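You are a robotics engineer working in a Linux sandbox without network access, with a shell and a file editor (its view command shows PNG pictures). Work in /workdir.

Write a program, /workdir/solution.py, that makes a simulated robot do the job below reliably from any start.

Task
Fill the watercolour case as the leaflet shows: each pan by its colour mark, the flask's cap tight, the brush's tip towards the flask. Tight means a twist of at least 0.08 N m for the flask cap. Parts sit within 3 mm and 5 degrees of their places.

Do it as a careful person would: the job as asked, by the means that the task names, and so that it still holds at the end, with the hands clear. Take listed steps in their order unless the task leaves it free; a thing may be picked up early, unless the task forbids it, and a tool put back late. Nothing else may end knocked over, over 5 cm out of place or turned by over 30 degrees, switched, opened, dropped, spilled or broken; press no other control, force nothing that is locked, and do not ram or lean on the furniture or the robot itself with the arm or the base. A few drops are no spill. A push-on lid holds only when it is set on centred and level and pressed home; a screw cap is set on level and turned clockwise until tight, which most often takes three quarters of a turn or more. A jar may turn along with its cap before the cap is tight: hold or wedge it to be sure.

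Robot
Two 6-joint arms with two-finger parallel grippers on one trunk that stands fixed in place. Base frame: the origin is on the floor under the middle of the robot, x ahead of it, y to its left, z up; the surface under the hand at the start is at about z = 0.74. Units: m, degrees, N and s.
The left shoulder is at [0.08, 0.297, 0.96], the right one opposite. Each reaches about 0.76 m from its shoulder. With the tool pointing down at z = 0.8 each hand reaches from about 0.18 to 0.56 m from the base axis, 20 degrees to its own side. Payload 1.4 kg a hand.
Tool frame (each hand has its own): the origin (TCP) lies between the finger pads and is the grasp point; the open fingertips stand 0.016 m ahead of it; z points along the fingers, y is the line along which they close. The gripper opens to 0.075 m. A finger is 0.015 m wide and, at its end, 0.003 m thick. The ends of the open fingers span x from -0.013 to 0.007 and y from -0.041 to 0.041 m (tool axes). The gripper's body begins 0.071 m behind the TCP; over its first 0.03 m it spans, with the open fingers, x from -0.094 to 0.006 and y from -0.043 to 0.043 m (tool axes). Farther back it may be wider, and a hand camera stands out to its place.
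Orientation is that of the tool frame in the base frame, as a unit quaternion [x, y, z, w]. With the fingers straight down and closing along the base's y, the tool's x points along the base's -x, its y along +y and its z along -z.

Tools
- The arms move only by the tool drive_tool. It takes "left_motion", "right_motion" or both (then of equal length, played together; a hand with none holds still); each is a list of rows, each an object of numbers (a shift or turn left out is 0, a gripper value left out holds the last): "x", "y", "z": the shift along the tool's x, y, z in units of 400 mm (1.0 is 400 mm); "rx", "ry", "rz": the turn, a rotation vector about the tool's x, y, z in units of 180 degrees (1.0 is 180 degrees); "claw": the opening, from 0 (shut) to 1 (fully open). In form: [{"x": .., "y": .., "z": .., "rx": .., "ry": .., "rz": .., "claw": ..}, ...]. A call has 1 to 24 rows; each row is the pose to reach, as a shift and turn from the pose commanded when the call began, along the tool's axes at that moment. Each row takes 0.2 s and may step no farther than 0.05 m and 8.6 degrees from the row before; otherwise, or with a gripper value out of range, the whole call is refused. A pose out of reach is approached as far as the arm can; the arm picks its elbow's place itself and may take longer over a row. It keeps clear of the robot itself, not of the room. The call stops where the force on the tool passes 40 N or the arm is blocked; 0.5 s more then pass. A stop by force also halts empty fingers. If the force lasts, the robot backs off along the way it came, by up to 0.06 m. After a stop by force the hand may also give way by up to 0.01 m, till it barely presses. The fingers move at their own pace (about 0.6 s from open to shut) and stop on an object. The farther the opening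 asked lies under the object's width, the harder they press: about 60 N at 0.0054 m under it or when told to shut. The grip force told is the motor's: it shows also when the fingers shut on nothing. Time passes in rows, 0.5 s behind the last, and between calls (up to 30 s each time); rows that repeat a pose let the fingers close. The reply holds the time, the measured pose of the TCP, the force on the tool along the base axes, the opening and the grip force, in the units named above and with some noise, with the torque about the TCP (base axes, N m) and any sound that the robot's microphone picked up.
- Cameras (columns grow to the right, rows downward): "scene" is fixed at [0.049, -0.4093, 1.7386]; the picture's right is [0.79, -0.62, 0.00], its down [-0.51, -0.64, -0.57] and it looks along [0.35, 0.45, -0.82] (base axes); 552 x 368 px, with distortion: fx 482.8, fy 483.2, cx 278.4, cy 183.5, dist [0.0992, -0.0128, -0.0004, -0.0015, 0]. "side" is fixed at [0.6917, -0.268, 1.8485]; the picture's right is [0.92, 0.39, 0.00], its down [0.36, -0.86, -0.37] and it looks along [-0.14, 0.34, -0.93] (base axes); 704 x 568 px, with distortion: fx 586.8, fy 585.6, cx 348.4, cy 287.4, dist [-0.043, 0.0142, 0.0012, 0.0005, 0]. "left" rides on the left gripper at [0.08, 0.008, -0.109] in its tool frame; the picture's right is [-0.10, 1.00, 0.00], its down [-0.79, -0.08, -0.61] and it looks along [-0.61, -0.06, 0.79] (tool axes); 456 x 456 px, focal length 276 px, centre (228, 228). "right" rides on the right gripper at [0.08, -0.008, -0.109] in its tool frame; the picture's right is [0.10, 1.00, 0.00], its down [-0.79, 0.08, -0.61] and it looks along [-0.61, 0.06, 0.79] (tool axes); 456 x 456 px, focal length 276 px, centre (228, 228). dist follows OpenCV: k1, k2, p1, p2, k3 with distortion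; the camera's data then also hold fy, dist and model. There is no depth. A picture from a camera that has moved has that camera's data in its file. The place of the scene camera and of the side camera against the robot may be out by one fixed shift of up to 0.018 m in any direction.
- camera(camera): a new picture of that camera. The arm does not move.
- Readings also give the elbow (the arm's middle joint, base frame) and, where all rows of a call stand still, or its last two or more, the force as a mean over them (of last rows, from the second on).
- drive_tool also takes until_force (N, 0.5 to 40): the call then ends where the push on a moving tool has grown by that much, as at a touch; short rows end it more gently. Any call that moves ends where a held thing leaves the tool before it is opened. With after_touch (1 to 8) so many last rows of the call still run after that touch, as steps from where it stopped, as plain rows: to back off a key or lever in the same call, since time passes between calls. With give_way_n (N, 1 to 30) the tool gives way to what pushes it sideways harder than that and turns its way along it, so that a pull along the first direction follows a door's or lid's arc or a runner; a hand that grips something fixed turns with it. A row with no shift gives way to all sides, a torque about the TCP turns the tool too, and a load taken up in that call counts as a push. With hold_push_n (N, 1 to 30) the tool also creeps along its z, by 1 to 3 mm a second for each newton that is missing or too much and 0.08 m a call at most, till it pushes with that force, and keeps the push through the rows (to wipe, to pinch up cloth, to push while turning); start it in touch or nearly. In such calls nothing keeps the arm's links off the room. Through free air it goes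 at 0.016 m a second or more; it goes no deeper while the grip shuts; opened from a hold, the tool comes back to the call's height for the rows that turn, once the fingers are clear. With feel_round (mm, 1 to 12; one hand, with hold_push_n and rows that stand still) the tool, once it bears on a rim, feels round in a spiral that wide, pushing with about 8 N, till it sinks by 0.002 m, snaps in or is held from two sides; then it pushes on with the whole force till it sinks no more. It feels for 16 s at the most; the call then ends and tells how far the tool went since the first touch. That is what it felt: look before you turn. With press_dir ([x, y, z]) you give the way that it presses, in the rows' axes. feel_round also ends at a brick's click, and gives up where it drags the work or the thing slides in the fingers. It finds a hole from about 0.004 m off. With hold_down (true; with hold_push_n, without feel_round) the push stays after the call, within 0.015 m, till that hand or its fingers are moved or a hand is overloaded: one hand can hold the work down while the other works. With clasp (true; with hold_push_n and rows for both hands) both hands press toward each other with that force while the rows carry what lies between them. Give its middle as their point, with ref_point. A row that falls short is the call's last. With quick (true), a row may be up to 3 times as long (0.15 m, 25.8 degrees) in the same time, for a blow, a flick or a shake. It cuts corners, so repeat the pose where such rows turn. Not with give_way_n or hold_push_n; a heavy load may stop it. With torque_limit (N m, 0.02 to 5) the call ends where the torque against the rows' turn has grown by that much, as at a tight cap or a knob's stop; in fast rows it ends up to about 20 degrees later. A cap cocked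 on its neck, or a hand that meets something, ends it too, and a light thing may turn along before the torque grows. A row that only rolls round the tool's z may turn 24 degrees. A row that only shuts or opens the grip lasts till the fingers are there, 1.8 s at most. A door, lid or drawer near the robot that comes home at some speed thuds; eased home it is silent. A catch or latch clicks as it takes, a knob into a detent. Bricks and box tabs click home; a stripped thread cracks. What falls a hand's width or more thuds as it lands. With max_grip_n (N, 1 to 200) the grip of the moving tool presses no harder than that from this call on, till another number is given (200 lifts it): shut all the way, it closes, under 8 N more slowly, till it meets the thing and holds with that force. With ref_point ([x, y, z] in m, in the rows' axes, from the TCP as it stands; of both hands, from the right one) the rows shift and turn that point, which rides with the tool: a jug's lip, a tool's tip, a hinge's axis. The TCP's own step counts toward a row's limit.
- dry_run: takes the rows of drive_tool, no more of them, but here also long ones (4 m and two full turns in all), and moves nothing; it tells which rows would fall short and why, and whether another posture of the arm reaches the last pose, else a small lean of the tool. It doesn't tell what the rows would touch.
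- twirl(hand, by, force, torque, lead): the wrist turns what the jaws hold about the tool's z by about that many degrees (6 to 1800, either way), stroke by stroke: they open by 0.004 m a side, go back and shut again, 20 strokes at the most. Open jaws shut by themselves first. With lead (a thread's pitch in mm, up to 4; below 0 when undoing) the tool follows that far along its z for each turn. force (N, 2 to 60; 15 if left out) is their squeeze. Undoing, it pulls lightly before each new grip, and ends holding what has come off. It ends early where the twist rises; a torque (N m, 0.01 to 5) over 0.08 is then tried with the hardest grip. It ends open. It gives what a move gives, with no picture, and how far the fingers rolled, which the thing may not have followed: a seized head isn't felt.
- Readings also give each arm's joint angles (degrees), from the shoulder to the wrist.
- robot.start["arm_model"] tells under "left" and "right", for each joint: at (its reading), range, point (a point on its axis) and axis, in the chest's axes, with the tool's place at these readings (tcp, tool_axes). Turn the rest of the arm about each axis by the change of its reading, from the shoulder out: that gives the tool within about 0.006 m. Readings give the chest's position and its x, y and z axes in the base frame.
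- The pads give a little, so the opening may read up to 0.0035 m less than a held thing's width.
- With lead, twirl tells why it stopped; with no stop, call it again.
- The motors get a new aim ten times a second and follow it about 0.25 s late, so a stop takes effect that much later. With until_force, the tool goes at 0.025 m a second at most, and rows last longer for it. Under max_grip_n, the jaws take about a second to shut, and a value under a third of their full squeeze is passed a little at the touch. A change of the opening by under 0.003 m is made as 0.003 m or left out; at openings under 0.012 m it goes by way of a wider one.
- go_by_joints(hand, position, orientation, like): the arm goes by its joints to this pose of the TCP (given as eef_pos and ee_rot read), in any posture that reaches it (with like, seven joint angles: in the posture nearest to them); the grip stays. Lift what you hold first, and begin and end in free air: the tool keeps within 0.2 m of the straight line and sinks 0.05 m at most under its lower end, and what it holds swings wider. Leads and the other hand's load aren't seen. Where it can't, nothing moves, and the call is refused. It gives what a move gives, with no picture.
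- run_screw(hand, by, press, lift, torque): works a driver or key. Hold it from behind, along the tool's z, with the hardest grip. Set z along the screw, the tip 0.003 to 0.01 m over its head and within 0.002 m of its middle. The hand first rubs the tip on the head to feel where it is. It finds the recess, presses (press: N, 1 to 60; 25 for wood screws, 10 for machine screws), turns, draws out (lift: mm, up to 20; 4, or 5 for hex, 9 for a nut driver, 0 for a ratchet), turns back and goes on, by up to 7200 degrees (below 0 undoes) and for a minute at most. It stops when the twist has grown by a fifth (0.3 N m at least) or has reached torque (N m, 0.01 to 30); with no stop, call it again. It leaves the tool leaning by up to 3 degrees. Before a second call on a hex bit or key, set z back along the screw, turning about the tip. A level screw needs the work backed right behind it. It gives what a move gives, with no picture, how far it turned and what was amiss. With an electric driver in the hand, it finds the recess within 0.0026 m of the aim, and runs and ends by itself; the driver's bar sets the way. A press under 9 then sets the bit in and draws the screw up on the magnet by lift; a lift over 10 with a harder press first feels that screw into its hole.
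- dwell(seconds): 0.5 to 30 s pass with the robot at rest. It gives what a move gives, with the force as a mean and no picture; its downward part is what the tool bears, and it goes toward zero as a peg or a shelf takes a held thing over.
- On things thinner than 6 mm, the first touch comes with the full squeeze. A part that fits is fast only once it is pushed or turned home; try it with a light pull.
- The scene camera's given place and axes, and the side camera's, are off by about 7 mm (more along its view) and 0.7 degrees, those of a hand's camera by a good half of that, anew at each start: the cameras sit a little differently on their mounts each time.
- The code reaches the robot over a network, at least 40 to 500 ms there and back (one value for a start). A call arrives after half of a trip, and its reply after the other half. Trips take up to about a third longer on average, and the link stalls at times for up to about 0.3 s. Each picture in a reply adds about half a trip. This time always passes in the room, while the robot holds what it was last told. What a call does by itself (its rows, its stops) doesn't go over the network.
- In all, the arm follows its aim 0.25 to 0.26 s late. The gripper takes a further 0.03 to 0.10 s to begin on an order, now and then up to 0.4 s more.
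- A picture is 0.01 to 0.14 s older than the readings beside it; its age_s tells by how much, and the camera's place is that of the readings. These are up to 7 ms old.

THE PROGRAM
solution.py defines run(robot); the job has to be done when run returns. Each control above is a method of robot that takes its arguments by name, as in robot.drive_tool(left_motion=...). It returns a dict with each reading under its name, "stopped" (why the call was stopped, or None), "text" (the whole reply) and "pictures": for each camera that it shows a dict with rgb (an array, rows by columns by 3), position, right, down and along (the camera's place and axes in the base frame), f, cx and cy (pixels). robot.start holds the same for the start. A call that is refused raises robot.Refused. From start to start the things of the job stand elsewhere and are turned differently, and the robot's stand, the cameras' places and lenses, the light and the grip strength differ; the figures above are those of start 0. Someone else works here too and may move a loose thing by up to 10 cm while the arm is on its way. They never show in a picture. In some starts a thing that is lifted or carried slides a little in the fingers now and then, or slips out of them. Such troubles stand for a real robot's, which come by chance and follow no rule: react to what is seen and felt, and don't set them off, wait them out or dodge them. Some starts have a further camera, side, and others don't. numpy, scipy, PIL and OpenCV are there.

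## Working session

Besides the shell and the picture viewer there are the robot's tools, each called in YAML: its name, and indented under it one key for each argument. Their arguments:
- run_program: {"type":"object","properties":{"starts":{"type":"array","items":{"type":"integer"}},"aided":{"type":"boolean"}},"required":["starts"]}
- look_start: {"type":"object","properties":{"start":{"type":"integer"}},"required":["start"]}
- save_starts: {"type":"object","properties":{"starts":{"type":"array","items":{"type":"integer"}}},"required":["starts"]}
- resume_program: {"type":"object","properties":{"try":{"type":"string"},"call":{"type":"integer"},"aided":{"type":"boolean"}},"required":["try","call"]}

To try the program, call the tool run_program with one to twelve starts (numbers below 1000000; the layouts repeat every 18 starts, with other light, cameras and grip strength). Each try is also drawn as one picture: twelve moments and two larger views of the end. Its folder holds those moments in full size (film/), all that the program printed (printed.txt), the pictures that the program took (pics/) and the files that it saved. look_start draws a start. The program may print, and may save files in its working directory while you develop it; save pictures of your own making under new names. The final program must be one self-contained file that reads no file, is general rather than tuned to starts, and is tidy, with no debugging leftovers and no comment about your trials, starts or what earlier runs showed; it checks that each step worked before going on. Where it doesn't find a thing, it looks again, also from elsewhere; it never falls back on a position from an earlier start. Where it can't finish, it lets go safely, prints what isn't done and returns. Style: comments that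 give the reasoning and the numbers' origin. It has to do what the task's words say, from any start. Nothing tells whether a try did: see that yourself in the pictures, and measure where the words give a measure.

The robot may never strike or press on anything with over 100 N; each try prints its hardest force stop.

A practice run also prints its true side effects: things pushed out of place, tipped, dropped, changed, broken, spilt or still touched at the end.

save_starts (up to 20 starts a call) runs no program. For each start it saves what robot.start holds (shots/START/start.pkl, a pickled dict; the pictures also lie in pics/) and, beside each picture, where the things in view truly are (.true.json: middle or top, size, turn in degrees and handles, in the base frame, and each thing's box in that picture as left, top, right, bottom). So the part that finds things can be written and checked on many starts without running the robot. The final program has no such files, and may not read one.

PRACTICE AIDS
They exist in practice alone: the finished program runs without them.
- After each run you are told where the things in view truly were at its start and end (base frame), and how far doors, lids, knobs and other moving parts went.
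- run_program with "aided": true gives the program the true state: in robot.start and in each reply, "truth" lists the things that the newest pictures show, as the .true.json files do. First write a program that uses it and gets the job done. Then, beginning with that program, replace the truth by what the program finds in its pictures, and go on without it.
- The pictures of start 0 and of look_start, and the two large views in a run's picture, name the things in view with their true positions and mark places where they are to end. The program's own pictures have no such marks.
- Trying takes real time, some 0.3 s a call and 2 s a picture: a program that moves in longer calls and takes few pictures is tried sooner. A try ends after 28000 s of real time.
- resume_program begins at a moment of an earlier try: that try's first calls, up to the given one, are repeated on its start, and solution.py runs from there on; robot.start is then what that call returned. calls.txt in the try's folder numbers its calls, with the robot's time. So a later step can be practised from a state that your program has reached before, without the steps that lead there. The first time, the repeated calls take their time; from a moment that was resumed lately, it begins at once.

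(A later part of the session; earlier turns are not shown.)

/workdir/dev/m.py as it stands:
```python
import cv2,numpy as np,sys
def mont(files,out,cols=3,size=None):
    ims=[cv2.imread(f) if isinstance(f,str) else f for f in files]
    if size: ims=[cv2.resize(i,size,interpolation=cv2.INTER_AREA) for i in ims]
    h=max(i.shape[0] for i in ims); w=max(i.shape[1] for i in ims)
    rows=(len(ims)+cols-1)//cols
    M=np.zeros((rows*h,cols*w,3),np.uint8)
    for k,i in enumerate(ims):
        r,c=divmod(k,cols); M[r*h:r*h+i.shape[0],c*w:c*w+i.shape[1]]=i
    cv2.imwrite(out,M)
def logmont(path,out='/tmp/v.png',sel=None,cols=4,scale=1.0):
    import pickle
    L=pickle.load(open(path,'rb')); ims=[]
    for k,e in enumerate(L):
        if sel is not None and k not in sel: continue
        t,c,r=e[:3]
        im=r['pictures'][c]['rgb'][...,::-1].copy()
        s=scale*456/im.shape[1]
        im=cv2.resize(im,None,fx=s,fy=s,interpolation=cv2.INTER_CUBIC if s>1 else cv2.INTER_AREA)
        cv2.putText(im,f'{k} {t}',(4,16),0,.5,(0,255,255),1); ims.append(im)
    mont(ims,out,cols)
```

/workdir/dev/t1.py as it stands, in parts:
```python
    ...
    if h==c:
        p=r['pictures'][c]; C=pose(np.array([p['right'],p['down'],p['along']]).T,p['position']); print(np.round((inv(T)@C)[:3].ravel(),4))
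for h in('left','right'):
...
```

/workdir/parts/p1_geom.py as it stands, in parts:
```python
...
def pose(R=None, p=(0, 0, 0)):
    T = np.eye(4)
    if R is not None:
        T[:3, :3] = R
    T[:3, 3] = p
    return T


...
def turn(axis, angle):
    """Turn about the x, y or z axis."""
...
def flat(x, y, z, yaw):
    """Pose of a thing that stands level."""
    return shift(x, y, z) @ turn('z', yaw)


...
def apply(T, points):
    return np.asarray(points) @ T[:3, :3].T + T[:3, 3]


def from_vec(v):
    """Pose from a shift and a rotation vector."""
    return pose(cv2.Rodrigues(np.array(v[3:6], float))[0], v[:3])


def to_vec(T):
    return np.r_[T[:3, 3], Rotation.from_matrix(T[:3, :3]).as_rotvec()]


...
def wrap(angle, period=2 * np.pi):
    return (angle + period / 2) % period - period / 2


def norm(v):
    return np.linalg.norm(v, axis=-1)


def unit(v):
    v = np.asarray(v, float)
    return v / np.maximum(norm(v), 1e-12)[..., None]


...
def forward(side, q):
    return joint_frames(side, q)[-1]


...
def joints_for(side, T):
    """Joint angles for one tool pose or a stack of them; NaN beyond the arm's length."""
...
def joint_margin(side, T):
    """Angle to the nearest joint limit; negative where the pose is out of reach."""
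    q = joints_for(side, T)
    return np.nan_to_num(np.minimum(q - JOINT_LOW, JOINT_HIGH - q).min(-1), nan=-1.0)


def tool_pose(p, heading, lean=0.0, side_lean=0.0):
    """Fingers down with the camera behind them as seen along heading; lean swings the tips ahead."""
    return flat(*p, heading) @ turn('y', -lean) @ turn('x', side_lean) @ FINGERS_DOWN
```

```bash
cd /workdir/parts; cat > p2_vision.py <<'E'

# ---------------------------------------------------------------- pictures and edge fitting

# Mixes of red, green and blue in which a thing stands out from what is round it.
CHANNELS = {'grey': (0.33, 0.34, 0.33), 'red': (1.0, 0.0, 0.0), 'blue': (0.0, 0.25, 0.75),
            'cold': (-1.0, 0.0, 1.0), 'crimson': (1.0, -1.0, 0.0)}


class Picture:
    """One camera picture with its lens; points are given in the camera's own frame."""

    def __init__(self, data):
        self.rgb = np.asarray(data['rgb'], np.float32)
        axes = np.array([data['right'], data['down'], data['along']], float).T
        self.given = pose(Rotation.from_matrix(axes).as_matrix(), data['position'])
        self.focal = np.array([data['f'], data.get('fy', data['f'])], float)
        self.centre = np.array([data['cx'], data['cy']], float) - 0.5     # pixel middles are whole numbers here
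        self.dist = np.array(data.get('dist', np.zeros(5)), float)
        self.clear = np.ones(self.rgb.shape[:2], np.uint8)               # 0 where the robot hides the view
        self._channels = {}

    def channel(self, name):
        if name not in self._channels:
            self._channels[name] = (self.rgb.min(2) if name == 'white'
                                    else self.rgb @ np.array(CHANNELS[name], np.float32))
        return self._channels[name]

    def project(self, points):
        xy = points[..., :2] / np.maximum(points[..., 2:], 1e-3)
        if self.dist.any():
            k1, k2, p1, p2, k3 = self.dist
            x, y = xy[..., 0], xy[..., 1]
            r2 = np.minimum(x * x + y * y, 1.5)      # the polynomial folds back far outside the picture
            grow = 1 + r2 * (k1 + r2 * (k2 + r2 * k3))
            xy = np.stack([x * grow + 2 * p1 * x * y + p2 * (r2 + 2 * x * x),
                           y * grow + 2 * p2 * x * y + p1 * (r2 + 2 * y * y)], -1)
        return xy * self.focal + self.centre

    def rays(self, pixels):
        pixels = np.asarray(pixels, float)
        xy = (pixels - self.centre) / self.focal
        for _ in range(6 if self.dist.any() else 0):
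            xy = xy + (pixels - self.project(np.insert(xy, 2, 1.0, -1))) / self.focal
        return np.insert(xy, 2, 1.0, -1)

    def sees(self, points, border=3):
        pixels = self.project(points)
        size = np.array(self.clear.shape[::-1])
        inside = (points[..., 2] > 0.02) & (pixels >= border).all(-1) & (pixels <= size - 1 - border).all(-1)
        at = np.clip(np.rint(pixels), 0, size - 1).astype(int)
        return inside & (self.clear[at[..., 1], at[..., 0]] > 0)

    def cover(self, points, margin=2):
        """Mark the outline of a convex body as hidden."""
        hull = cv2.convexHull(np.rint(np.clip(self.project(points), -3000, 3000)).astype(np.int32))
        cv2.fillConvexPoly(self.clear, hull, 0)
        cv2.polylines(self.clear, [hull], True, 0, 2 * margin + 1)

    def colour(self, points):
        """Median colour at those of the points that are in view, or None."""
        points = points[self.sees(points, 1)]
        return np.median(sample(self.rgb, self.project(points)[None])[0], 0) if len(points) else None


def sample(image, pixels, how=cv2.INTER_LINEAR):
    return cv2.remap(image, np.asarray(pixels, np.float32), None, how, borderMode=cv2.BORDER_REPLICATE)


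class Edges:
    """Points on a thing's edges, each with the edge's direction, the way to its brighter side,
    the channel in which that holds and a label for the part that it belongs to."""

    def __init__(self):
        self.rows, self.boxes = [], []

    def line(self, a, b, bright, channel, part='', step=3 * MM, trim=1.5 * MM):
        a, b = np.array(a, float), np.array(b, float)
        along, length = unit(b - a), norm(b - a) - 2 * trim
        count = max(2, int(round(length / step)))
        for s in (np.arange(count) + 0.5) / count:
            self.rows.append((a + along * (trim + s * length), along, np.array(bright, float), channel, part))
        return self

    def rectangle(self, centre, half, inside_bright, channel, part='', **spacing):
        centre, sign = np.array(centre, float), -1.0 if inside_bright else 1.0
        for out in ((1, 0, 0), (-1, 0, 0), (0, 1, 0), (0, -1, 0)):
            middle = centre + np.multiply(out, (*half, 0))
            reach = np.cross(UP, out) * (*half, 0)
            self.line(middle - reach, middle + reach, sign * np.array(out), channel, part, **spacing)
        return self

    def circle(self, centre, radius, inside_bright, channel, part='', count=32, keep=lambda out: True):
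        for angle in np.arange(count) * 2 * np.pi / count:
            out = np.array([np.cos(angle), np.sin(angle), 0.0])
            if keep(out):
                self.rows.append((centre + radius * out, np.cross(UP, out), -out if inside_bright else out,
                                  channel, part))
        return self

    def box(self, centre, half):
        """A solid part that can hide edges."""
        self.boxes.append((np.array(centre, float), np.array(half, float)))
        return self

    def done(self):
        self.points, self.along, self.bright, self.channels, self.parts = map(np.array, zip(*self.rows))
        return self

    def unhidden(self, eye):
        """Which points can be seen from eye (in the thing's frame) past the thing's own solid parts."""
        seen = np.ones(len(self.points), bool)
        ray = unit(eye - self.points) + 1e-9
        for centre, half in self.boxes:
            a, b = (centre - half - self.points) / ray, (centre + half - self.points) / ray
            enter, leave = np.minimum(a, b).max(1), np.maximum(a, b).min(1)
            seen &= ~((leave > enter) & (leave > 2 * MM))
        return seen


def box_corners(centre, half):
    return np.array(centre) + np.array(list(itertools.product((-1, 1), repeat=3))) * half


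def edge_pixels(picture, T, edges):
    """For a thing at T in the camera's frame: the edge points in view, their pixels and their normals."""
    points = apply(T, edges.points)
    index = np.flatnonzero(picture.sees(points) & edges.unhidden(inv(T)[:3, 3]))
    points = points[index]
    pixels = picture.project(points)
    along = unit(picture.project(points + 0.1 * MM * edges.along[index] @ T[:3, :3].T) - pixels)
    normal = along[:, ::-1] * (1, -1)
    bright = picture.project(points + 0.1 * MM * edges.bright[index] @ T[:3, :3].T) - pixels
    return index, pixels, normal * np.where((bright * normal).sum(1) < 0, -1, 1)[:, None]


def find_steps(picture, channels, pixels, normal, reach):
    """Offset along each normal of the clearest dark-to-bright step within reach pixels, and its slope."""
    offsets = np.arange(-reach - 1.0, reach + 1.01, 0.25)
    line = pixels[:, None] + offsets[:, None] * normal[:, None]
    along = (normal[:, ::-1] * (1, -1))[:, None]
    profile = np.zeros(line.shape[:2], np.float32)
    for name in set(channels):
        rows = channels == name
        for aside in (-1.0, 0.0, 1.0):
            profile[rows] += sample(picture.channel(name), line[rows] + aside * along[rows], cv2.INTER_CUBIC) / 3
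    slope = profile[:, 4:] - profile[:, :-4]            # grey levels over one pixel
    offsets, middle = offsets[3:-3], slope[:, 1:-1]
    peak = (middle >= slope[:, :-2]) & (middle > slope[:, 2:])
    best = np.argmax(np.where(peak, middle, 0) * np.exp(-0.5 * (offsets / reach) ** 2), 1)
    rows = np.arange(len(best))
    low, top, high = slope[rows, best], slope[rows, best + 1], slope[rows, best + 2]
    fine = np.clip(0.5 * (high - low) / np.maximum(2 * top - low - high, 1e-6), -1, 1)
    return offsets[best] + 0.25 * fine, np.where(peak[rows, best], top, 0)


class Fit:
    """A thing's pose T in a camera's frame, with the share of its edge points in view that agree."""

    def __init__(self, T, information=None, count=0, share=0.0, rms=9.0, parts=None):
        self.T, self.information, self.count, self.share, self.rms = T, information, count, share, rms
        self.parts = parts or {}


def fit_edges(picture, model, T, sigma, reaches=(6, 4, 2.5, 1.5, 1.5), prior=None, least_slope=4.0):
    """Move the pose T till the model's edges lie on the picture's. model(eye) gives the Edges; sigma
    tells how far (shift and turn, in the thing's axes) the pose may plausibly lie from the prior."""
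    prior = T if prior is None else prior
    stiffness = np.diag(1 / np.square(sigma))
    for reach in reaches:
        edges = model(inv(T)[:3, 3])
        index, pixels, normal = edge_pixels(picture, T, edges)
        if len(index) < 8:
            return Fit(T)
        offset, slope = find_steps(picture, edges.channels[index], pixels, normal, reach)
        goal, points = pixels + offset[:, None] * normal, edges.points[index]
        trust = np.clip(slope / (4 * least_slope), 0, 1) * (slope > least_slope)
        noise = max(0.25, reach / 4 - 0.15)        # pixels; a quarter pixel is the scatter on a clean edge
        for _ in range(4):
            pixels = picture.project(apply(T, points))
            miss = ((goal - pixels) * normal).sum(1)
            moves = [np.broadcast_to(e, points.shape) for e in np.eye(3)] + [np.cross(e, points) for e in np.eye(3)]
            J = np.stack([((picture.project(apply(T, points + 1e-6 * move)) - pixels) * normal).sum(1) / 1e-6
                          for move in moves], 1)
            weight = trust / (1 + (miss / (1.5 * noise)) ** 2) ** 2 / noise ** 2
            information = J.T @ (J * weight[:, None])
            T = T @ from_vec(np.linalg.solve(information + stiffness,
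                                             J.T @ (weight * miss) + stiffness @ to_vec(inv(T) @ prior)))
    good = (slope > least_slope) & (abs(miss) < 0.8)
    parts = {part: (good[edges.parts[index] == part].sum(), (edges.parts[index] == part).sum())
             for part in set(edges.parts[index])}
    rms = np.sqrt(np.mean(miss[good] ** 2)) if good.any() else 9.0
    return Fit(T, information, good.sum(), good.mean(), rms, parts)


def search_edges(picture, model, T, span, yaws=(0.0,), step=2 * MM, keep=3):
    """The best few poses on a grid round T in the thing's own plane, by the edges' slope in a blurred picture."""
    edges = model(inv(T)[:3, 3])
    blur = max(0.8, 0.6 * step * picture.focal[0] / norm(T[:3, 3]))
    slopes = {}
    for name in set(edges.channels):
        smooth = cv2.GaussianBlur(picture.channel(name), (0, 0), blur)
        slope = np.dstack([cv2.Sobel(smooth, cv2.CV_32F, 1, 0), cv2.Sobel(smooth, cv2.CV_32F, 0, 1)]) * blur / 8
        slopes[name] = slope / (norm(slope)[..., None] + 6.0) * picture.clear[..., None]   # faint edges count too
    ticks = np.arange(-np.ceil(span / step), np.ceil(span / step) + 0.5) * step
    shifts = np.array([(x, y, 0.0) for x in ticks for y in ticks])
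    found = []
    for yaw in yaws:
        turned = T @ turn('z', yaw)
        edges = model(inv(turned)[:3, 3])
        index = np.flatnonzero(edges.unhidden(inv(turned)[:3, 3]))
        index = index[np.unique(np.linspace(0, len(index) - 1, 160).astype(int))]
        points = apply(turned, edges.points[index]) + (shifts @ T[:3, :3].T)[:, None]
        pixels = picture.project(points)
        along = unit(picture.project(points + 0.1 * MM * edges.along[index] @ turned[:3, :3].T) - pixels)
        normal = along[..., ::-1] * (1, -1)
        bright = picture.project(points + 0.1 * MM * edges.bright[index] @ turned[:3, :3].T) - pixels
        normal *= np.sign((bright * normal).sum(-1))[..., None]
        agree = np.zeros(pixels.shape[:2])
        for name, slope in slopes.items():
            columns = edges.channels[index] == name
            if columns.any():
                agree[:, columns] = (sample(slope, pixels[:, columns]) * normal[:, columns]).sum(-1)
        seen = picture.sees(points)
        score = ((agree * seen).sum(1) / (seen.sum(1) + 0.25 * len(index))).reshape(len(ticks), -1).astype(np.float32)
        peaks = np.flatnonzero(score >= cv2.dilate(score, np.ones((3, 3))))
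        found += [(score.flat[k], yaw, shifts[k]) for k in peaks[np.argsort(-score.flat[peaks])[:keep]]]
    best = []
    for _, yaw, move in sorted(found, key=lambda entry: -entry[0]):
        if len(best) < keep and all(norm(move - m) > 2.5 * step or abs(wrap(yaw - y)) > 20 * DEG for y, m in best):
            best.append((yaw, move))
    return [T @ flat(*move, yaw) for yaw, move in best]

E
cat > p3_models.py <<'E'

# ---------------------------------------------------------------- the kit, measured in close pictures
# Each thing's frame has its origin under its middle, on the surface that it stands on.

INSERT_HALF, PLATE = (80 * MM, 54 * MM), 6 * MM
POCKETS = [(x * MM, y * MM) for y in (25, -25) for x in (-54, -18, 18, 54)]
POCKET_HALF = (11 * MM, 16.5 * MM)
MARK_Y, MARK_HALF = 48 * MM, (10.5 * MM, 4 * MM)
HOLES, HOLE_RADIUS = [(-36 * MM, -1 * MM), (70 * MM, 3 * MM)], 3.1 * MM
TAB_HALF, TAB_TOP = (4 * MM, 12 * MM), 22 * MM


def insert_edges():
    edges = Edges().rectangle((0, 0, PLATE), INSERT_HALF, True, 'blue', 'outline', trim=6 * MM, step=4 * MM)
    for x, y in POCKETS:
        edges.rectangle((x, y, PLATE), POCKET_HALF, False, 'blue', 'pockets', step=4 * MM)
        edges.rectangle((x, np.sign(y) * MARK_Y, PLATE + 0.3 * MM), MARK_HALF, False, 'white', 'marks', step=4 * MM)
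    for x, y in HOLES:
        edges.circle((x, y, PLATE), HOLE_RADIUS, False, 'blue', 'holes', 12)
    return edges.box((0, 0, (TAB_TOP + PLATE) / 2), (TAB_HALF[0] + MM, TAB_HALF[1] + MM, (TAB_TOP - PLATE) / 2 + MM)).done()


INSERT_EDGES = insert_edges()
E
cat > /workdir/dev/build.sh <<'E'
cd /workdir/parts; cat p[0-9]*.py > /workdir/dev/lib.py
E
sh /workdir/dev/build.sh
cd /workdir; cat > solution.py <<'E'
import sys,os; sys.path.insert(0,'/workdir/dev')
from lib import *
import pickle
def rd(r,h): return pose(Rotation.from_quat(r[h+'_ee_rot']).as_matrix(),r[h+'_eef_pos'])
def run(robot):
    h='left'; rng=np.random.default_rng(1); log=[]
    r=robot.start; cmd=rd(r,h)
    ins=[t for t in r['truth'] if 'insert' in t['name']][0]
    def go(T,hold=0,n=None):
        nonlocal cmd,r
        v=to_vec(inv(cmd)@T); n=n or int(max(1,np.ceil(norm(v[:3])/.025),np.ceil(norm(v[3:])/DEG/6)))
        n=min(n,22)
        rows=[dict(zip(('x','y','z','rx','ry','rz'),map(float,np.r_[v[:3]/.4,v[3:]/np.pi]*min(i,n)/n))) for i in range(1,n+1+hold)]
        r=robot.drive_tool(**{h+'_motion':rows}); cmd=T
        if r['stopped']: print(r['stopped'])
    def pic(tag):
        p=robot.camera(camera=h)
        log.append(dict(tag=tag,cmd=cmd,r={k:v for k,v in r.items() if k!='pictures'},pic=p['pictures'][h],truth=p['truth']))
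    c=np.array(ins['centre'])
    az=np.arctan2(c[1]-.3,c[0]-.06)
    k=0
    while k<30:
        hd=az+rng.uniform(-100,100)*DEG
        T=tool_pose(np.r_[c[:2]+rng.uniform(-.1,.1,2),rng.uniform(.8,.92)],hd,rng.uniform(-10,30)*DEG,rng.uniform(-12,12)*DEG)
        if joint_margin(h,T)<10*DEG: continue
        C=T@np.array([[-.098,-.7868,-.6094,.08],[.9952,-.0777,-.0598,.008],[0,-.6124,.7906,-.109],[0,0,0,1]])
        p=apply(inv(C),c); u=p[:2]/p[2]*276+228
        if not(150<u[0]<300 and 70<u[1]<230) or C[2,3]<.83: continue
        if k and norm(to_vec(inv(cmd)@T)[3:])>100*DEG: continue
        k+=1; go(T); pic('far')
        if k==3:
            q0=joints_for(h,cmd)
            for j in range(6):
                st=(0.15,0.15,0.2,0.4,0.4,0.6)[j]*DEG
                for m in list(range(1,8))+list(range(6,-8,-1))+[0]:
                    q=q0.copy(); q[j]+=m*st; go(forward(h,q)); pic(f'j{j}')
    pickle.dump(log,open('log.pkl','wb'))
E
```

```text
(no output)
```

run_program:
  starts: [1,5]
  aided: true

```text
start 1: the program ran to its end; ended at 251 s after 324 calls; force stops 0; side effects: none; picture: runs/007_start1/film.png
truly, at the start (base frame, m): watercolour case middle [0.503, -0.053, 0.752], turned -90.0 degrees; pan insert middle [0.536, 0.179, 0.751], turned 88.0 degrees; paint pan middle [0.381, -0.251, 0.747], turned -66.0 degrees; paint pan middle [0.336, 0.085, 0.747], turned 123.0 degrees; paint pan middle [0.434, 0.413, 0.747], turned 128.0 degrees; paint pan middle [0.368, -0.392, 0.747], turned -49.0 degrees; paint pan middle [0.377, 0.028, 0.747], turned -114.0 degrees; paint pan middle [0.359, -0.128, 0.747], turned 23.0 degrees; paint pan middle [0.269, -0.209, 0.747], turned -127.0 degrees; paint pan middle [0.423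, 0.279, 0.747], turned -160.0 degrees; water flask middle [0.476, -0.241, 0.764], turned -91.0 degrees; wash brush middle [0.614, -0.29, 0.757], turned -73.0 degrees; flask cap middle [0.543, -0.251, 0.747], turned 139.0 degrees
truly, at the end (base frame, m): watercolour case middle [0.503, -0.053, 0.752], turned -90.0 degrees; pan insert middle [0.536, 0.179, 0.751], turned 88.0 degrees; paint pan middle [0.381, -0.251, 0.747], turned -66.0 degrees; paint pan middle [0.336, 0.085, 0.747], turned 123.0 degrees; paint pan middle [0.434, 0.413, 0.747], turned 128.0 degrees; paint pan middle [0.368, -0.392, 0.747], turned -49.0 degrees; paint pan middle [0.377, 0.028, 0.747], turned -114.0 degrees; paint pan middle [0.359, -0.128, 0.747], turned 23.0 degrees; paint pan middle [0.269, -0.209, 0.747], turned -127.0 degrees; paint pan middle [0.423, 0.279, 0.747], turned -160.0 degrees; water flask middle [0.476, -0.241, 0.764], turned -91.0 degrees; wash brush middle [0.614, -0.29, 0.757], turned -73.0 degrees; flask cap middle [0.543, -0.251, 0.747], turned 139.0 degrees; leaflet middle [0.815, 0.099, 0.873], turned -106.0 degrees

start 5: the program ran to its end; ended at 193 s after 324 calls; force stops 0; side effects: none; picture: runs/007_start5/film.png
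truly, at the start (base frame, m): watercolour case middle [0.49, -0.08, 0.752], turned -90.0 degrees; pan insert middle [0.588, 0.141, 0.751], turned 169.0 degrees; paint pan middle [0.346, -0.254, 0.747], turned -88.0 degrees; paint pan middle [0.323, 0.123, 0.747], turned -91.0 degrees; paint pan middle [0.407, 0.224, 0.747], turned 170.0 degrees; paint pan middle [0.395, -0.422, 0.747], turned 31.0 degrees; paint pan middle [0.461, 0.165, 0.747], turned 120.0 degrees; paint pan middle [0.541, -0.244, 0.747], turned -90.0 degrees; paint pan middle [0.476, -0.263, 0.747], turned -66.0 degrees; paint pan middle [0.335, 0.264, 0.747], turned -139.0 degrees; water flask middle [0.599, -0.305, 0.764], turned -74.0 degrees; wash brush middle [0.671, -0.235, 0.757], turned -79.0 degrees; flask cap middle [0.511, -0.353, 0.747], turned -21.0 degrees
truly, at the end (base frame, m): watercolour case middle [0.49, -0.08, 0.752], turned -90.0 degrees; pan insert middle [0.588, 0.141, 0.751], turned 169.0 degrees; paint pan middle [0.346, -0.254, 0.747], turned -88.0 degrees; paint pan middle [0.323, 0.123, 0.747], turned -91.0 degrees; paint pan middle [0.407, 0.224, 0.747], turned 170.0 degrees; paint pan middle [0.395, -0.422, 0.747], turned 31.0 degrees; paint pan middle [0.461, 0.165, 0.747], turned 120.0 degrees; paint pan middle [0.541, -0.244, 0.747], turned -90.0 degrees; paint pan middle [0.476, -0.263, 0.747], turned -66.0 degrees; paint pan middle [0.335, 0.264, 0.747], turned -139.0 degrees; water flask middle [0.599, -0.305, 0.764], turned -74.0 degrees; wash brush middle [0.671, -0.235, 0.757], turned -79.0 degrees; flask cap middle [0.511, -0.353, 0.747], turned -21.0 degrees; leaflet middle [0.872, -0.095, 0.873], turned -92.0 degrees; brush rest middle [0.669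, -0.227, 0.748], turned -79.0 degrees
```

```bash
cd /workdir/dev; cat >> m.py <<'E'
def overlay(pic,items,scale=2,crop=None):
    import lib
    im=np.clip(pic.rgb,0,255).astype(np.uint8)[...,::-1].copy()
    im[pic.clear==0]=(im[pic.clear==0]*.6+np.array([40,0,40])).astype(np.uint8)
    im=cv2.resize(im,None,fx=scale,fy=scale,interpolation=cv2.INTER_CUBIC)
    for model,T,col in items:
        e=model(lib.inv(T)[:3,3]); idx,px,n=lib.edge_pixels(pic,T,e)
        for u in px: cv2.circle(im,tuple(np.rint(((u+.5)*scale-.5)*8).astype(int)),6,col,-1,cv2.LINE_AA,3)
    if crop is not None:
        x0,y0,x1,y1=[int(v*scale) for v in crop]; im=im[max(y0,0):y1,max(x0,0):x1]
    return im
E
cat > id1.py <<'E'
from lib import *
import pickle,sys,time
from m import *
for st in(1,5):
    L=pickle.load(open(f'../runs/007_start{st}/log.pkl','rb'))
    ims=[];out=[];t0=time.time();last=None
    for e in L:
        P=Picture(e['pic']); cv2.fillPoly(P.clear,[np.array([(143,195),(155,215),(155,370),(214,335),(302,325),(287,200),(293,183),(325,225),(456,340),(456,456),(0,456),(0,335),(115,235)])],0)
        tr=[t for t in e['truth'] if 'insert' in t['name']] or tr
        t=tr[0]; W=flat(*t['centre'][:2],.74,t['yaw']*DEG)
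        T=inv(P.given)@W; mod=lambda eye:INSERT_EDGES
        c=search_edges(P,mod,T,.016,np.arange(-6,6.1,2)*DEG,keep=2) if e['tag']=='far' else [inv(P.given)@last]
        f=max((fit_edges(P,mod,T1,np.r_[[.02]*3,[.1]*3],reaches=(8,6,4,2.5,1.5,1.5)) for T1 in c),key=lambda f:f.count)
        last=P.given@f.T
        d=to_vec(inv(W)@P.given@f.T)
        if e['tag']=='far': print(f.count,round(f.share,2),round(f.rms,2),np.round(d[:3]*1e3,1),np.round(d[3:]/DEG,2),np.round(np.sqrt(np.diag(np.linalg.inv(f.information+np.eye(6))))*[1e3,1e3,1e3,57,57,57],2))
        if e['tag']=='far' and len(ims)<8: ims.append(overlay(P,[(mod,f.T,(0,0,255))],1))
        out.append(dict(tag=e['tag'],cmd=e['cmd'],r=e['r'],given=P.given,T=f.T,info=f.information,share=f.share,count=f.count,W=W))
    pickle.dump(out,open(f'/tmp/id{st}.pkl','wb')); print(time.time()-t0)
mont(ims,'/tmp/v.png',4)
E
python3 id1.py
```

```text
448 1.0 0.25 [ 0.4 -7.6 -0.6] [ 0.34  0.04 -0.57] [0.02 0.03 0.04 0.03 0.03 0.02]
440 1.0 0.29 [-8.8 -3.9 -1.3] [ 0.16 -0.12 -0.9 ] [0.03 0.08 0.09 0.05 0.06 0.04]
425 1.0 0.22 [-4.5  2.8 -1.9] [-0.53  0.17 -0.64] [0.02 0.01 0.04 0.04 0.03 0.02]
455 1.0 0.27 [-6.6  0.8  0.6] [-0.6  -0.1  -0.56] [0.1  0.06 0.12 0.05 0.04 0.03]
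422 1.0 0.23 [-9.1  1.9 -0.2] [-0.46  0.1  -1.01] [0.05 0.03 0.06 0.04 0.03 0.02]
426 0.99 0.23 [-6.3  3.5 -2.2] [-0.04 -0.2  -0.95] [0.04 0.03 0.09 0.08 0.06 0.02]
453 1.0 0.25 [-5.7  0.8 -2.1] [-0.11  0.07 -0.66] [0.03 0.02 0.07 0.07 0.05 0.02]
462 1.0 0.27 [-7.2 -6.2 -0.2] [ 0.24 -0.04 -0.88] [0.03 0.07 0.1  0.06 0.07 0.03]
396 1.0 0.22 [-4.4  1.6 -3.3] [ 0.03 -0.23 -0.64] [0.05 0.02 0.07 0.07 0.05 0.02]
437 1.0 0.25 [-10.    1.5  -0.8] [-0.11  0.18 -1.02] [0.03 0.03 0.07 0.06 0.05 0.02]
430 1.0 0.22 [-7.6  2.3 -2.2] [-0.16  0.02 -1.  ] [0.03 0.02 0.08 0.09 0.06 0.02]
455 1.0 0.23 [-8.2  2.1 -2.7] [ 0.17 -0.15 -0.86] [0.03 0.03 0.07 0.07 0.05 0.02]
421 1.0 0.24 [-4.2 -5.5 -1.9] [ 0.13  0.26 -0.67] [0.02 0.04 0.05 0.04 0.04 0.02]
417 1.0 0.28 [-5.8 -1.  -0.3] [-0.32 -0.13 -0.72] [0.1  0.06 0.09 0.05 0.04 0.03]
438 1.0 0.24 [-7.9  2.  -2. ] [ 0.14  0.06 -0.96] [0.03 0.02 0.06 0.06 0.04 0.02]
444 1.0 0.26 [-7.  -2.9 -0.4] [-0.47 -0.03 -0.61] [0.05 0.05 0.08 0.04 0.04 0.03]
445 1.0 0.24 [-8.4  2.9 -1.4] [-0.29  0.2  -1.02] [0.03 0.02 0.06 0.06 0.04 0.02]
423 0.99 0.27 [-7.3 -5.7 -0.1] [-0.11  0.21 -0.71] [0.03 0.07 0.08 0.05 0.06 0.03]
404 1.0 0.26 [-0.8 -6.5 -1.2] [ 0.08 -0.21 -0.65] [0.02 0.03 0.06 0.05 0.04 0.02]
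431 1.0 0.26 [-2.5 -6.7 -0.8] [-0.01  0.23 -0.9 ] [0.01 0.03 0.04 0.04 0.04 0.02]
425 0.98 0.29 [-10.1  -1.5  -1.2] [ 0.04 -0.23 -0.87] [0.05 0.09 0.09 0.05 0.05 0.04]
406 0.99 0.27 [-5.7 -6.2 -1.8] [ 0.5   0.31 -0.87] [0.07 0.09 0.11 0.05 0.05 0.03]
459 1.0 0.29 [-6.3 -4.1  1.7] [-0.25 -0.14 -0.72] [0.05 0.07 0.11 0.05 0.06 0.03]
455 1.0 0.26 [-6.8 -1.2 -0.5] [-0.41 -0.18 -0.7 ] [0.07 0.06 0.09 0.05 0.04 0.03]
415 1.0 0.22 [-6.7  4.1 -2.3] [ 0.11 -0.24 -1.02] [0.06 0.04 0.11 0.08 0.07 0.03]
411 1.0 0.23 [-3.7 -5.1 -1.5] [ 0.14 -0.18 -0.56] [0.01 0.02 0.03 0.03 0.03 0.02]
400 1.0 0.25 [-4.1  1.6 -0.8] [-0.73 -0.28 -0.64] [0.06 0.02 0.04 0.04 0.03 0.02]
433 1.0 0.26 [-4.4  4.6 -1.8] [-0.39 -0.23 -0.97] [0.08 0.02 0.1  0.08 0.06 0.03]
454 0.99 0.29 [-6.2 -3.2  0.6] [-0.19  0.02 -0.71] [0.1  0.13 0.19 0.07 0.07 0.04]
422 0.98 0.25 [-6.7 -5.9 -1.8] [ 0.15 -0.19 -0.83] [0.02 0.05 0.05 0.04 0.04 0.03]
8.408140659332275
445 1.0 0.14 [-0.1 -3.5 -4.7] [-0.63 -1.62 -2.56] [0.02 0.02 0.04 0.03 0.03 0.02]
446 0.97 0.16 [-0.5  2.9 -6.5] [-0.73 -1.31 -2.8 ] [0.07 0.02 0.09 0.06 0.04 0.03]
458 1.0 0.19 [ 3.5  3.7 -8.9] [-0.48 -1.16 -2.62] [0.01 0.02 0.04 0.03 0.03 0.02]
459 1.0 0.13 [ 0.6  8.6 -5.2] [-0.4  -0.17 -2.37] [0.07 0.08 0.11 0.04 0.04 0.03]
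459 1.0 0.18 [-0.9  9.9 -5.1] [-0.4  -0.21 -2.81] [0.03 0.04 0.06 0.03 0.03 0.02]
446 1.0 0.16 [ 1.8  6.2 -7.9] [-1.1  -1.1  -2.79] [0.03 0.04 0.09 0.06 0.06 0.02]
461 1.0 0.14 [-0.9  5.8 -6.2] [-0.36 -0.81 -2.6 ] [0.03 0.03 0.07 0.05 0.05 0.02]
429 0.99 0.13 [ 1.1  5.8 -5.3] [-0.24 -0.39 -2.55] [0.06 0.08 0.08 0.04 0.03 0.03]
449 1.0 0.12 [-2.1  4.3 -5.7] [-0.74 -0.58 -2.62] [0.05 0.04 0.07 0.04 0.03 0.02]
401 1.0 0.2 [-3.1  6.5 -5.9] [-0.35 -0.69 -2.86] [0.07 0.02 0.09 0.07 0.04 0.03]
439 0.99 0.15 [ 0.9 -1.  -6.1] [-0.11 -0.88 -2.64] [0.03 0.01 0.05 0.05 0.04 0.02]
419 0.99 0.14 [-2.1  7.3 -6.8] [-0.74 -1.09 -2.84] [0.08 0.03 0.08 0.05 0.04 0.03]
443 1.0 0.14 [-2.7  2.5 -6.2] [-0.74 -0.49 -2.46] [0.06 0.03 0.1  0.06 0.05 0.02]
451 1.0 0.12 [-1.3  5.3 -6. ] [-0.5  -0.49 -2.56] [0.05 0.06 0.08 0.04 0.04 0.03]
431 0.99 0.19 [ 3.1  7.2 -8.1] [-0.87 -1.19 -2.83] [0.04 0.05 0.11 0.06 0.06 0.03]
438 0.99 0.19 [-0.2  4.5 -5.8] [-0.77 -0.18 -2.43] [0.02 0.06 0.04 0.03 0.03 0.03]
446 1.0 0.16 [ 5.6  6.8 -7.6] [-0.69 -0.78 -2.83] [0.03 0.07 0.1  0.05 0.06 0.03]
457 1.0 0.19 [ 0.8  6.  -6.3] [-0.16 -0.51 -2.53] [0.12 0.07 0.16 0.07 0.06 0.03]
420 1.0 0.17 [-1.9  2.  -6.8] [-0.81 -1.23 -2.68] [0.05 0.02 0.05 0.04 0.03 0.02]
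460 1.0 0.11 [-1.9  0.  -5.4] [-0.53 -1.37 -2.85] [0.08 0.08 0.13 0.05 0.05 0.03]
459 1.0 0.13 [-3.2  3.5 -5.4] [-0.45 -0.74 -2.61] [0.06 0.02 0.09 0.07 0.05 0.02]
457 1.0 0.12 [-4.6  6.9 -5.1] [-0.85 -0.07 -2.39] [0.07 0.04 0.08 0.04 0.03 0.02]
362 0.99 0.14 [-1.1 -3.6 -4.8] [-1.18 -1.63 -2.51] [0.03 0.02 0.05 0.04 0.03 0.03]
436 0.99 0.14 [-0.3  1.3 -6.7] [-0.28 -1.02 -2.66] [0.06 0.02 0.07 0.05 0.04 0.02]
368 1.0 0.21 [-5.8  2.1 -4.9] [-1.02 -0.33 -2.66] [0.04 0.02 0.04 0.03 0.02 0.02]
422 1.0 0.17 [-5.   5.3 -5.6] [-0.99 -0.6  -2.65] [0.08 0.02 0.06 0.05 0.03 0.02]
421 1.0 0.12 [ 2.3  4.6 -8.7] [-0.7  -1.24 -2.51] [0.11 0.08 0.16 0.06 0.05 0.03]
337 1.0 0.18 [-1.8 -3.5 -5. ] [-1.05 -1.06 -2.62] [0.02 0.02 0.04 0.05 0.04 0.02]
458 1.0 0.12 [-3.6 -2.6 -2.7] [-1.12 -1.54 -2.64] [0.07 0.07 0.1  0.04 0.04 0.03]
438 1.0 0.15 [-2.3 -2.5 -4.5] [-0.94 -1.18 -2.6 ] [0.05 0.03 0.08 0.05 0.04 0.02]
8.680903196334839
```

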